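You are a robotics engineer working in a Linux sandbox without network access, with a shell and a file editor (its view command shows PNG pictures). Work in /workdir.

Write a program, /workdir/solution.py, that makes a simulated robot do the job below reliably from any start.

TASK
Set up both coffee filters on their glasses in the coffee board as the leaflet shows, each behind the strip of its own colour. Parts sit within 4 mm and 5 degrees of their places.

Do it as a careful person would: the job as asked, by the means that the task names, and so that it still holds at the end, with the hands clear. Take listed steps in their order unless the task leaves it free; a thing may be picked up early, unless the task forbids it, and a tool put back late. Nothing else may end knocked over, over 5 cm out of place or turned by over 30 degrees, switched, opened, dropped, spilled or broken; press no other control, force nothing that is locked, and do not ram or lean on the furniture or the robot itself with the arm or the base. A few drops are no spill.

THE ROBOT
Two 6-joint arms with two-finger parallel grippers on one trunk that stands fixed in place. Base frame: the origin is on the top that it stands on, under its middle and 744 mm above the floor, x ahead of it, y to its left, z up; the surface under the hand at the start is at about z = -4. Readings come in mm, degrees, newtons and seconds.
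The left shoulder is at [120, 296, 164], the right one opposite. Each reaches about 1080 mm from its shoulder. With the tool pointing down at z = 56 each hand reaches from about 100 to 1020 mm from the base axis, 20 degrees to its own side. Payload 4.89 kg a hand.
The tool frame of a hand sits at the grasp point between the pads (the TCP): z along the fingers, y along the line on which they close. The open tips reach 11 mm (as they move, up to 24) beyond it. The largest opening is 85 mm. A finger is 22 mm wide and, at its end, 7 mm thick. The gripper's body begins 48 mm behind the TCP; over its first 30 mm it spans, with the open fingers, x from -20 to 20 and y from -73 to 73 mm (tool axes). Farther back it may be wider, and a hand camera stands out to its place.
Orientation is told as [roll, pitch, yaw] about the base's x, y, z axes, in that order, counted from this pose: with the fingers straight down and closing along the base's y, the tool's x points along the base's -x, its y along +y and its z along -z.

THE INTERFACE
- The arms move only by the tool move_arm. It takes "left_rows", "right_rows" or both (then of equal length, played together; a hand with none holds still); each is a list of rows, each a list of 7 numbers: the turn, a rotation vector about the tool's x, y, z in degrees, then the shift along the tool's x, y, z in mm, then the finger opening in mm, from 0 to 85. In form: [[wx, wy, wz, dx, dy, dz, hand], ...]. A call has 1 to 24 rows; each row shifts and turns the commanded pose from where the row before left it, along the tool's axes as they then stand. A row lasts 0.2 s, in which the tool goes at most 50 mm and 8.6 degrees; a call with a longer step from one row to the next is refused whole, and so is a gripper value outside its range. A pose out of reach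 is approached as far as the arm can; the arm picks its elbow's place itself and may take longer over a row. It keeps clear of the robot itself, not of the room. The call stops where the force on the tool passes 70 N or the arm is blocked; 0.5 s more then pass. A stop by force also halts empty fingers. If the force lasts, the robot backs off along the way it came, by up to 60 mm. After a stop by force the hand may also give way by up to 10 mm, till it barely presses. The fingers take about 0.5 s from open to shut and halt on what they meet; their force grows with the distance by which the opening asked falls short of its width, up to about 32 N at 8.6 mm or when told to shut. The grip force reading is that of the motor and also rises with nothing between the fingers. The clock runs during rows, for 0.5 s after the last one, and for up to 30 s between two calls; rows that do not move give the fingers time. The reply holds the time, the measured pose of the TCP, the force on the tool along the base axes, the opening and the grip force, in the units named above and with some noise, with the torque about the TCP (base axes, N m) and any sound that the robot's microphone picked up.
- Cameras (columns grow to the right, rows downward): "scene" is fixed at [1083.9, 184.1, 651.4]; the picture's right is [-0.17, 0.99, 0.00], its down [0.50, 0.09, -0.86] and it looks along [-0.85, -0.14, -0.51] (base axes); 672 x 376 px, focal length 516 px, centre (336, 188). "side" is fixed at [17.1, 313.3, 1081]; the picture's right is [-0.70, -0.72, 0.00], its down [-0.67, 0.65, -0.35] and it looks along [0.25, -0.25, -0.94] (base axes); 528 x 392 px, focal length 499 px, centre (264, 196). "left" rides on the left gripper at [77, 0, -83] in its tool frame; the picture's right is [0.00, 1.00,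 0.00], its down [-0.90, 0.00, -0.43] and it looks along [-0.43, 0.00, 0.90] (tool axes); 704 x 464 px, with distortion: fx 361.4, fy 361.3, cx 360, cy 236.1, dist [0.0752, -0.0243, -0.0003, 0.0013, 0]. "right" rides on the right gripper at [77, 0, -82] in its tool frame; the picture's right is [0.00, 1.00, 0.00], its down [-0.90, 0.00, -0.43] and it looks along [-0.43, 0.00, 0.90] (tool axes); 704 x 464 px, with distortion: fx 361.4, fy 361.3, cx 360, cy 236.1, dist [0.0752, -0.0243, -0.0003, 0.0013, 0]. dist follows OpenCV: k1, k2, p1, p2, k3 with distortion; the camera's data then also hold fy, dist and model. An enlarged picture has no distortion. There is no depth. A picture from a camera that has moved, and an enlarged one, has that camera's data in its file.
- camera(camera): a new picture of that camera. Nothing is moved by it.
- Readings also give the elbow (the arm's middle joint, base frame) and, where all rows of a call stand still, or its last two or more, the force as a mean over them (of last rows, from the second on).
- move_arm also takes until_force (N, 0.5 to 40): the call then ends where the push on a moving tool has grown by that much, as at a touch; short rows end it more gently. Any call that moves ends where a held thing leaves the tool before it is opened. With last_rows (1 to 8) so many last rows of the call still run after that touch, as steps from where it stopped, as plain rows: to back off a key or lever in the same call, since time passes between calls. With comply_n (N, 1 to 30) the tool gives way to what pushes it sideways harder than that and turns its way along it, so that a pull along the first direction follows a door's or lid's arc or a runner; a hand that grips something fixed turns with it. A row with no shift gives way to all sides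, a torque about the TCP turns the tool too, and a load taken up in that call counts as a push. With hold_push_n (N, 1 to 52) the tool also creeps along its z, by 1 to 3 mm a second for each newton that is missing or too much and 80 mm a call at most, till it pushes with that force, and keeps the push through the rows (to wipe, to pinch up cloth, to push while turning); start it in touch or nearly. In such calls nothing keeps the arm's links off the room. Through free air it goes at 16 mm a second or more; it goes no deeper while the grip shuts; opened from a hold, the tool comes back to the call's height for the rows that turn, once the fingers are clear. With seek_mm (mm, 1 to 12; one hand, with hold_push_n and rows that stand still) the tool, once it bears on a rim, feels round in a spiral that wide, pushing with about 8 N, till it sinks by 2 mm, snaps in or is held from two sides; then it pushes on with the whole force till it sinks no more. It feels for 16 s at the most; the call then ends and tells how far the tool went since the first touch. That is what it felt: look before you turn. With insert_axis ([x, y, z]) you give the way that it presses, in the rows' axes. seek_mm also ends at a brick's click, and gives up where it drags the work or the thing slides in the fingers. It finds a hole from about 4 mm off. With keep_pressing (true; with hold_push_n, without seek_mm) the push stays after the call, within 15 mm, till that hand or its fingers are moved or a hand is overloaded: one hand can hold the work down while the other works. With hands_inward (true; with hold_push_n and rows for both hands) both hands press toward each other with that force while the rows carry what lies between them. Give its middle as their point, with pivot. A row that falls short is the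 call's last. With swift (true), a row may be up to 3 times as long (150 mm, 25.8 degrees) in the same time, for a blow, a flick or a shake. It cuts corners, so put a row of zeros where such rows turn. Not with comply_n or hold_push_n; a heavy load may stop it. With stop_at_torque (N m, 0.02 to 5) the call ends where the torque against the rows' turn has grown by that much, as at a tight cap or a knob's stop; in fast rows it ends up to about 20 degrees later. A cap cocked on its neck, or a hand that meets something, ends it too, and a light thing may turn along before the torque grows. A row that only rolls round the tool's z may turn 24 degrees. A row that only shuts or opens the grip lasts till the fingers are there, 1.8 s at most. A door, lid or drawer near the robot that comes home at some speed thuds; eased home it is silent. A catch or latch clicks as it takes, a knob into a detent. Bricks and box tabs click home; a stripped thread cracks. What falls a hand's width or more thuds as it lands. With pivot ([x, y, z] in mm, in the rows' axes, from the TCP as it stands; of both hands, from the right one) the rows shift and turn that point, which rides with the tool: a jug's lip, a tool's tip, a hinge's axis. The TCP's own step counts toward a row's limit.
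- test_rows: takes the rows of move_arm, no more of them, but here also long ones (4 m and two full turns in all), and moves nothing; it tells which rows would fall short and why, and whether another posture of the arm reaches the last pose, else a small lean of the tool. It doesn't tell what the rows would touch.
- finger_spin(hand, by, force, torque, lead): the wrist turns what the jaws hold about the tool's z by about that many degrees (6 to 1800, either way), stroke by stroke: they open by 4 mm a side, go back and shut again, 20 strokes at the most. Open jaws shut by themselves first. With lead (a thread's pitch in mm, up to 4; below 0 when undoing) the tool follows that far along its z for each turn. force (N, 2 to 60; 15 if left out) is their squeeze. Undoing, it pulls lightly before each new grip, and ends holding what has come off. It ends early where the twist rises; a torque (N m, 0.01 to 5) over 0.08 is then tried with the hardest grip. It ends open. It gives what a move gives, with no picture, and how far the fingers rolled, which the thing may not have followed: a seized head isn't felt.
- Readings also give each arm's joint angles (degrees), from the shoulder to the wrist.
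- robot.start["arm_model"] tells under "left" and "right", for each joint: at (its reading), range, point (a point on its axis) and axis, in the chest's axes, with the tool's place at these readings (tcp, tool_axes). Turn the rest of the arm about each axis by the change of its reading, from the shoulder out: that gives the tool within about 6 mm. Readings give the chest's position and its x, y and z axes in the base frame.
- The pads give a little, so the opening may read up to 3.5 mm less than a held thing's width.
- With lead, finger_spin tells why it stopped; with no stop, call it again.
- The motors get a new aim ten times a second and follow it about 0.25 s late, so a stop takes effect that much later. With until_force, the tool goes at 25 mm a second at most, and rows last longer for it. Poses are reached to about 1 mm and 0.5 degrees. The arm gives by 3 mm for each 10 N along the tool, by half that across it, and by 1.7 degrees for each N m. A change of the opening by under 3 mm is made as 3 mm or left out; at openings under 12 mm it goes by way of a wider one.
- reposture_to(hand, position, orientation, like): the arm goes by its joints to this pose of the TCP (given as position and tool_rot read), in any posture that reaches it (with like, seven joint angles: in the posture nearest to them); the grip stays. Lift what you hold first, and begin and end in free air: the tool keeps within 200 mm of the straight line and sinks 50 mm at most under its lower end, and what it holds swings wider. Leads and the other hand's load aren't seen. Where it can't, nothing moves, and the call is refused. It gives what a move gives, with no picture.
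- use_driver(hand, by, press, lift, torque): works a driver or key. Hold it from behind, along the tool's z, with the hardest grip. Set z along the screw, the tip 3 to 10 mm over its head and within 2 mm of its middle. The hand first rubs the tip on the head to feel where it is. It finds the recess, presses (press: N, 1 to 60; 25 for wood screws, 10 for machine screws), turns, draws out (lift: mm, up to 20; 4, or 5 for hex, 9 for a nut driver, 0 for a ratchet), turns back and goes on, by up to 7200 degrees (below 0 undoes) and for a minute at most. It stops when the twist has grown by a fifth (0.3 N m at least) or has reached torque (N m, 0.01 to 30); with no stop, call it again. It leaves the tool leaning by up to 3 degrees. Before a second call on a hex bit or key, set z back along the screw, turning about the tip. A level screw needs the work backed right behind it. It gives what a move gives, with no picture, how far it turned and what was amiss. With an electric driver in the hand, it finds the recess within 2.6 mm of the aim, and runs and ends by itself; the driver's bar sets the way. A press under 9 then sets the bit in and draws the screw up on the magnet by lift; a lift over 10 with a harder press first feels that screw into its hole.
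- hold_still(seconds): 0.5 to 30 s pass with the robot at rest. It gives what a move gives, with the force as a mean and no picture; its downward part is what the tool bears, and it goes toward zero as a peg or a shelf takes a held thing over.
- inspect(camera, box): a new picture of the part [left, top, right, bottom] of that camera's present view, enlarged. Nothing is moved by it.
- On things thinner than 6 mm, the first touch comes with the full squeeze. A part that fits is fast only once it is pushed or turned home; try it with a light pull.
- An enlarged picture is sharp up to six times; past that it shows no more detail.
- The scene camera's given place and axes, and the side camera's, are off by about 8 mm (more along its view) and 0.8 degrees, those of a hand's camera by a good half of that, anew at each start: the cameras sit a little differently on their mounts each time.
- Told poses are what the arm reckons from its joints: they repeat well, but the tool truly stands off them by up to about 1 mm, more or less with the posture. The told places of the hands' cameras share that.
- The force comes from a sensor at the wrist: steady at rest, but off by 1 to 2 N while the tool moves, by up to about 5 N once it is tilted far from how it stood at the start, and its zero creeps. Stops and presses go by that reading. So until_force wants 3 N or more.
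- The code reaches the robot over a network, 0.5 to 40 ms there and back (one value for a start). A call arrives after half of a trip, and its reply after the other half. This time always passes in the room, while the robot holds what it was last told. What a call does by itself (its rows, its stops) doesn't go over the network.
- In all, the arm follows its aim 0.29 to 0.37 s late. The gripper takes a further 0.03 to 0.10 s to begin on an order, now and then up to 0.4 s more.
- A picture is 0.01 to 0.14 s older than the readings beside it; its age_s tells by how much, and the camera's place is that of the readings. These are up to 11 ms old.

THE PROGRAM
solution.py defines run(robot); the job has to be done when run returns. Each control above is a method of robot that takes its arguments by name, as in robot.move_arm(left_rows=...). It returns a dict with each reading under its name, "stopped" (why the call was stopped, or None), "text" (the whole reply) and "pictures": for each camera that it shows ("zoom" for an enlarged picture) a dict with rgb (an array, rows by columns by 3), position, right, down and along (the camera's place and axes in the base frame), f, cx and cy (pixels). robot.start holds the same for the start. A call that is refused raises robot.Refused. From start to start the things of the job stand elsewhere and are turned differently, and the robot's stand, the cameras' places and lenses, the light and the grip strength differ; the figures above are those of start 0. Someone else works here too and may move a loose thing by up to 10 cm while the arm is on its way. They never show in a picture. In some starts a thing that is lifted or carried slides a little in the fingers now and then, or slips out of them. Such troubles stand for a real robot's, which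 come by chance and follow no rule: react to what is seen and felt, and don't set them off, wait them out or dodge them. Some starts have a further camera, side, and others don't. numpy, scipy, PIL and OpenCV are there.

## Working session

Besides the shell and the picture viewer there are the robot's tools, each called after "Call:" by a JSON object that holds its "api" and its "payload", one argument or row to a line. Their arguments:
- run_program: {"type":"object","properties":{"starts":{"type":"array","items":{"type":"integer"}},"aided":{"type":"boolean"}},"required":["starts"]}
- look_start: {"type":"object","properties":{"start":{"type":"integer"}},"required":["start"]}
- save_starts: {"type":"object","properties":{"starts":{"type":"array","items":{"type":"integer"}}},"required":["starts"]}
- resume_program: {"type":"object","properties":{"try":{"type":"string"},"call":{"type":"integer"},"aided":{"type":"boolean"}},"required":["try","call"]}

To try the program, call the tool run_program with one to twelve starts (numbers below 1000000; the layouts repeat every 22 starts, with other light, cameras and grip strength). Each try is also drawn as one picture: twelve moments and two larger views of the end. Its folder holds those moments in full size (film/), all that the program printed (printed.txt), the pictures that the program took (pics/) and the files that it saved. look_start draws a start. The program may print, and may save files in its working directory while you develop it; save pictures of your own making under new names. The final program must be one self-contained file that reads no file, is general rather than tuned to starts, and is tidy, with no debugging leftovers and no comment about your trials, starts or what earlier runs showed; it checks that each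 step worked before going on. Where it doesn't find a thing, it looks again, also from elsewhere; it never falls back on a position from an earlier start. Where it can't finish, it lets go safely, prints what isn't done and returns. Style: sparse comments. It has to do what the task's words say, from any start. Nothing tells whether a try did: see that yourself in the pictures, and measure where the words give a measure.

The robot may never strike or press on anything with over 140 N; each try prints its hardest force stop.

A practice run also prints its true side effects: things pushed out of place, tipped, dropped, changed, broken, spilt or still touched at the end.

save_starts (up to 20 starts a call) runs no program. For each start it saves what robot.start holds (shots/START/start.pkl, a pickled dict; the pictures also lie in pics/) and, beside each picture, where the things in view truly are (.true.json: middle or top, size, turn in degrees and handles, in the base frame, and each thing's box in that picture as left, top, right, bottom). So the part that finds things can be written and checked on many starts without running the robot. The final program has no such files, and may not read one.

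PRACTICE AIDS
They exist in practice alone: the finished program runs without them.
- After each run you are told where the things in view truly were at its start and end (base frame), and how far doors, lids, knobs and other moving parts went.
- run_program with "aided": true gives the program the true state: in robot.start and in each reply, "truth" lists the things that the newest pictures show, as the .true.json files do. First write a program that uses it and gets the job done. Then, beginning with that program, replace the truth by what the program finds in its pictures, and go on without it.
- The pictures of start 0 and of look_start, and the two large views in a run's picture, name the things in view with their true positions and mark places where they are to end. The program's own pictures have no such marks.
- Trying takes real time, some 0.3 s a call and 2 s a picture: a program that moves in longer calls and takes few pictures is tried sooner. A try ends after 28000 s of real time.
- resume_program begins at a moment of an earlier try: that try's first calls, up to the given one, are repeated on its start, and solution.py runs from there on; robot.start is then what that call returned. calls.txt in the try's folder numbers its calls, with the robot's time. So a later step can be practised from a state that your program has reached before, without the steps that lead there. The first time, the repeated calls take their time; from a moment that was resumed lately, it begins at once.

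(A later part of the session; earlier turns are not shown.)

View /workdir/v/a.png

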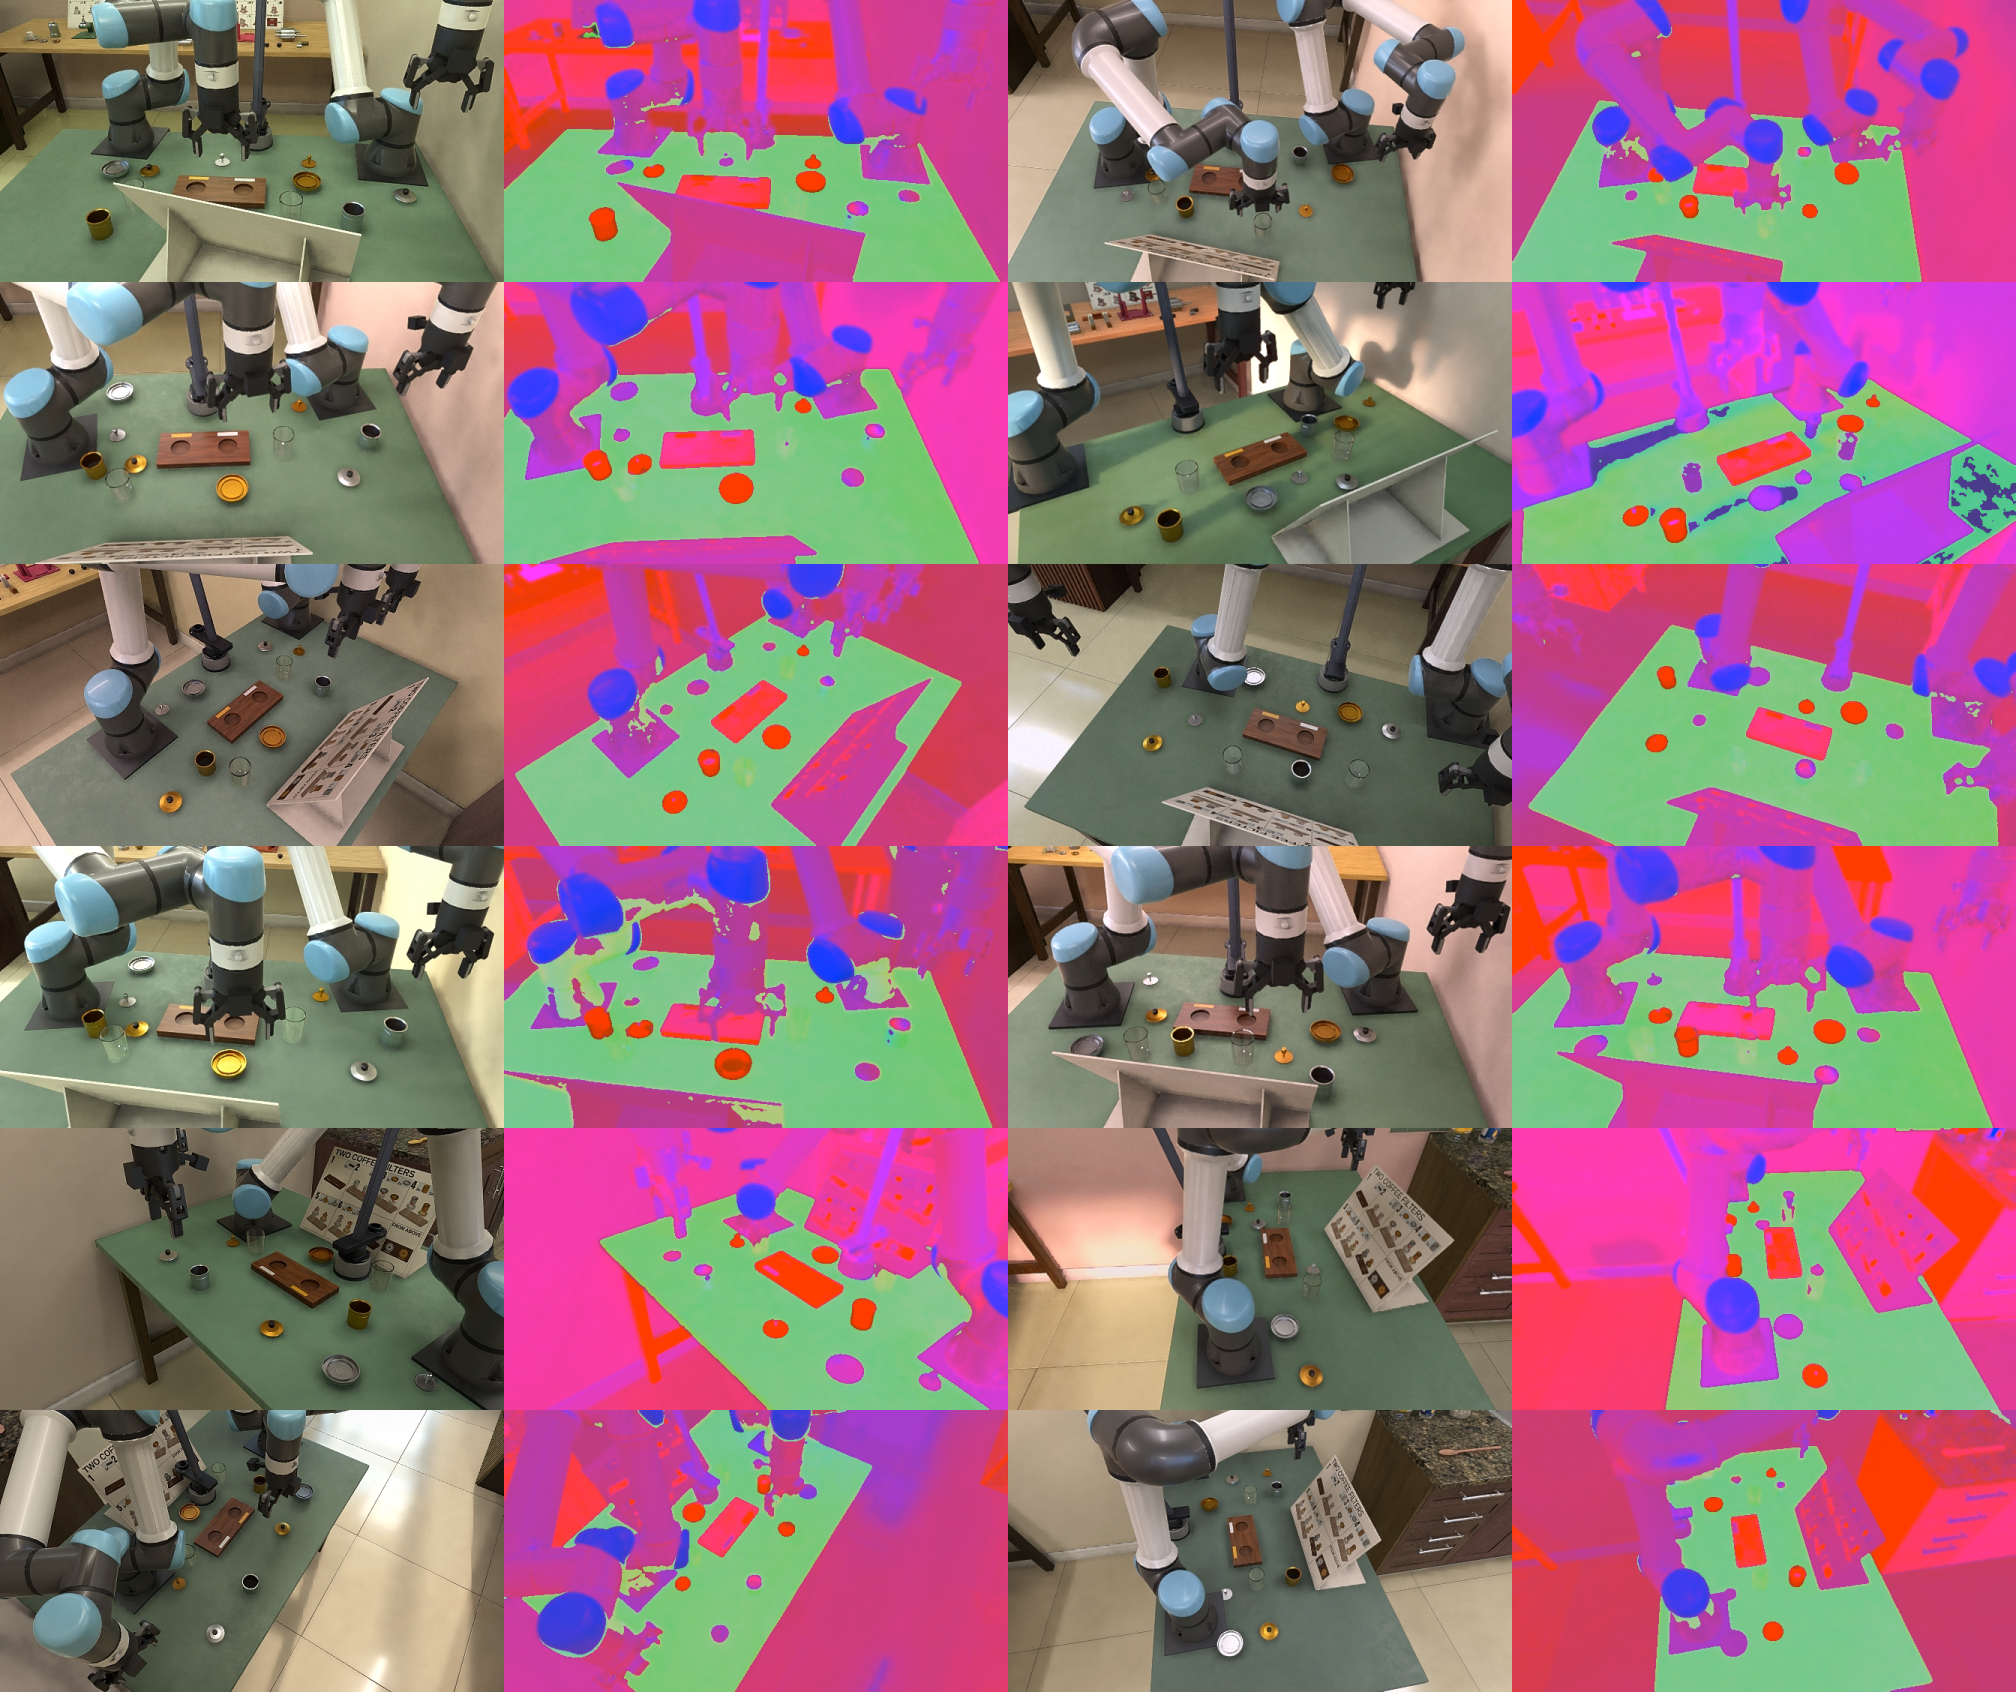

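```bash
cd /workdir; ls; cat xlib.py; cat kin0.py; cat tr.py; cat pv.py; cat mont.py; cat show.py
```

```text
an3.py
an4.py
e1.py
e2.py
e3.py
kin0.py
layouts.json
mont.py
pics
pv.py
res3.pkl
runs
shots
show.py
solution.py
src
start0
tr.py
v
xlib.py
import numpy as np, cv2, time, pickle
from scipy.spatial.transform import Rotation as Rot
DOWN=np.diag([-1.,1,-1])
def orient(yaw,tilt=0.):
    return Rot.from_euler('yz',[tilt,yaw],degrees=True).as_matrix()@DOWN
def proj(p,X):
    d=np.asarray(X,float)-p['position']; z=d@p['along']
    x=(d@p['right'])/z; y=(d@p['down'])/z
    if p.get('dist') is not None:
        k1,k2,p1,p2,k3=p['dist']; r2=x*x+y*y; g=1+r2*(k1+r2*(k2+r2*k3))
        x,y=x*g+2*p1*x*y+p2*(r2+2*x*x),y*g+p1*(r2+2*y*y)+2*p2*x*y
    return np.stack([p['cx']+p['f']*x,p['cy']+p.get('fy',p['f'])*y],-1)
class X:
    def __init__(s,robot):
        s.r=robot; s.o=robot.start; s.gap={'left':85,'right':85}; s.truth=robot.start.get('truth')
    def pose(s,h):
        return np.array(s.o[h+'_position']),Rot.from_euler('xyz',s.o[h+'_tool_rot'],degrees=True).as_matrix()@DOWN
    def go(s,h,p=None,R=None,gap=None,step=40,turn=8,hold=0,**kw):
        p0,R0=s.pose(h)
        p=p0 if p is None else np.array(p,float); R=R0 if R is None else R
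        if gap is not None: s.gap[h]=gap
        w=Rot.from_matrix(R0.T@R).as_rotvec()
        n=int(max(1,np.ceil(np.linalg.norm(p-p0)/step),np.ceil(np.degrees(np.linalg.norm(w))/turn)))
        rows=[]
        for i in range(n):
            Ri=R0@Rot.from_rotvec(w*i/n).as_matrix()
            rows.append([*map(float,np.degrees(w)/n),*map(float,Ri.T@(p-p0)/n),s.gap[h]])
        rows+=[[0]*6+[s.gap[h]]]*hold
        for i in range(0,len(rows),24):
            s.o=s.r.move_arm(**{h+'_rows':rows[i:i+24]},**kw)
            if s.o['stopped']: break
        o=s.o
        print(h,'->',np.round(p,1),'at',o[h+'_position'],o[h+'_tool_rot'],'F',o[h+'_wrist_force'],'gap',o[h+'_finger_gap'],o[h+'_finger_force'],'t',o['time'],o['stopped'] or '',[l for l in o['text'].split('\n') if not l.startswith(('left','right','time','chest'))] or '')
        return o
    def cam(s,c):
        o=s.r.camera(camera=c); s.truth=o.get('truth'); return o['pictures'][c]
    def zoom(s,c,p,X,r):
        u,v=proj(p,X); z=(np.array(X)-p['position'])@p['along']; r=r*p['f']/z
        H,W=p['rgb'].shape[:2]
        box=[max(0,int(u-r)),max(0,int(v-r)),min(W,int(u+r)),min(H,int(v+r))]
        o=s.r.inspect(camera=c,box=box); s.truth=o.get('truth')
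        return o['pictures']['zoom']
UP = np.array([0.0, 0.0, 1.0])
def tool_axes(poses):
    yaw, tilt = np.radians(poses[..., 3]), np.radians(poses[..., 4])
    cy, sy, ct, st = np.cos(yaw), np.sin(yaw), np.cos(tilt), np.sin(tilt)
    x = np.stack([-ct * cy, -ct * sy, st], -1)
    y = np.stack([-sy, cy, 0 * cy], -1)
    z = np.stack([-st * cy, -st * sy, -ct], -1)
    return np.stack([x, y, z], -1)
def ik(side,poses,flip=1):
    base=np.array([60,420*side,164.])
    R=tool_axes(poses); z=R[...,2]
    W=poses[:,:3]-242*z
    d=W-base; D=np.hypot(d[:,0],d[:,1])
    phi=np.arctan2(d[:,1],d[:,0])+side*np.arcsin(np.clip(134/D,-1,1))
    h=np.stack([np.cos(phi),np.sin(phi),0*phi],-1); m=side*np.cross(h,UP)
    w=np.cross(m,z)*side*flip; s6=np.linalg.norm(w,axis=1); w/=s6[:,None]
    W1=W-100*w
    r=((W1-base)*h).sum(1); e=W1[:,2]-base[2]; L=np.hypot(r,e)
    q4=np.pi-np.arccos(np.clip((425**2+392**2-L*L)/(2*425*392),-1,1))
    q2=np.arctan2(r,e)-np.arccos(np.clip((425**2+L*L-392**2)/(2*425*L),-1,1))
    u=h*np.sin(q2)[:,None]+UP*np.cos(q2)[:,None]
    a=np.arctan2((w*h).sum(1),w[:,2])
    q5=(np.degrees(q2+q4-a)+90+76)%360-76
    q6=np.degrees(np.arccos((m*z).sum(1)))*flip
    q7=side*np.degrees(np.arctan2(-(R[...,1]*w).sum(1),-(R[...,0]*w).sum(1)))
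    q1=(np.degrees(-side*phi)+180)%360-180
    q=np.stack([q1,np.degrees(q2),0*q2,np.degrees(q4),q5,q6,q7],-1)
    E=base+425*u
    B=base+0*E
    caps={'base':(B-UP*164,B-UP*100,75),'sh':(B-UP*100,B+UP*20,60),'ua0':(B+38*m,B+158*m,60),'ua':(B+138*m,B+138*m+400*u,50),
      'el':(E+27*m,E+147*m,55),'fa':(E+7*m,W1-127*m,38),'w1':(W1-147*m,W1-7*m,40),'w2':(W1-10*w,W1+110*w,40),'w3':(W-20*z,W+60*z,40),'gr':(W+100*z,W+150*z,40),
      'cam':(poses[:,:3]+R@[40,0,-112],poses[:,:3]+R@[84,0,-95],22),'box':(poses[:,:3]+R@[-44,0,-100],poses[:,:3]+R@[-44,0,-85],20),
      'kn':(poses[:,:3]+R@[0,-55,-60],poses[:,:3]+R@[0,55,-60],22),'f1':(poses[:,:3]+R@[0,-55,-50],poses[:,:3]+R@[0,-48,0],13),'f2':(poses[:,:3]+R@[0,55,-50],poses[:,:3]+R@[0,48,0],13)}
    return q,caps,D,L
import json,glob,pickle
def truth(s):
    out={}
    for f in glob.glob(f'/workdir/shots/{s}/pics/*.true.json'):
        for t in json.load(open(f))['things']:
            out[(t['name'],tuple(t['centre']))]=t
    return list(out.values())
def start(s): return pickle.load(open(f'/workdir/shots/{s}/start.pkl','rb'))
from xlib import *
import json
def load(f):
    f=f.rsplit('.png',1)[0]
    p={k:(np.array(v) if isinstance(v,list) else v) for k,v in json.load(open(f+'.json')).items()}
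    p['rgb']=cv2.imread(f+'.png')[:,:,::-1].copy(); return p
def plane(p,o,a,b,ra,rb,s,grid=10):
    A,B=np.meshgrid(np.arange(ra[0],ra[1],1/s),np.arange(rb[1],rb[0],-1/s))
    uv=proj(p,np.array(o)+A[...,None]*np.array(a)+B[...,None]*np.array(b)).astype(np.float32)-0.5
    im=cv2.remap(p['rgb'][:,:,::-1].copy(),uv[...,0],uv[...,1],cv2.INTER_CUBIC)
    if grid:
        ov=im.copy()
        for x in range(int(np.ceil(ra[0]/grid))*grid,ra[1],grid):
            u=int(round((x-ra[0])*s)); cv2.line(ov,(u,0),(u,9999),(255,255,0) if x else (0,0,255)); 
        for y in range(int(np.ceil(rb[0]/grid))*grid,rb[1],grid):
            v=int(round((rb[1]-y)*s)); cv2.line(ov,(0,v),(9999,v),(255,255,0) if y else (0,0,255))
        im=cv2.addWeighted(im,.65,ov,.35,0)
        for x in range(int(np.ceil(ra[0]/grid))*grid,ra[1],grid): cv2.putText(im,str(x),(int((x-ra[0])*s)+1,10),0,.35,(0,255,255))
        for y in range(int(np.ceil(rb[0]/grid))*grid,rb[1],grid): cv2.putText(im,str(y),(0,int((rb[1]-y)*s)-1),0,.35,(0,255,255))
    return im
import cv2,numpy as np
from tr import *
def mont(ims,cols,w,h,labels=None):
    rows=(len(ims)+cols-1)//cols
    M=np.zeros((rows*h,cols*w,3),np.uint8)
    for i,im in enumerate(ims):
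        s=min(w/im.shape[1],h/im.shape[0])
        r=cv2.resize(im,None,fx=s,fy=s,interpolation=cv2.INTER_AREA if s<1 else cv2.INTER_CUBIC)[:h,:w]
        y,x=i//cols*h,i%cols*w
        M[y:y+r.shape[0],x:x+r.shape[1]]=r
        if labels: cv2.putText(M,str(labels[i]),(x+3,y+18),0,0.6,(0,255,255),2)
    return M
if __name__=='__main__':
  for cam in ['scene','side']:
    for k in range(2):
        ss=list(range(k*12,k*12+12))
        ims=[start(s)['pictures'][cam]['rgb'][:,:,::-1] for s in ss]
        cv2.imwrite(f'v/{cam}{k}.png',mont(ims,3,ims[0].shape[1],ims[0].shape[0],ss))
import sys,glob
from mont import *
d=sys.argv[1]; a=int(sys.argv[2]); b=int(sys.argv[3]); cols=int(sys.argv[4]) if len(sys.argv)>4 else 3
fs=[f for f in sorted(glob.glob(f'runs/{d}*/pics/*.png')) if a<=int(f.split('/')[-1].split('_')[0])<=b]
w=min(704,2000//cols)
cv2.imwrite('v/z.png',mont([cv2.imread(f) for f in fs],cols,w,w*464//704,[f.split('/')[-1][:-4] for f in fs]))
```

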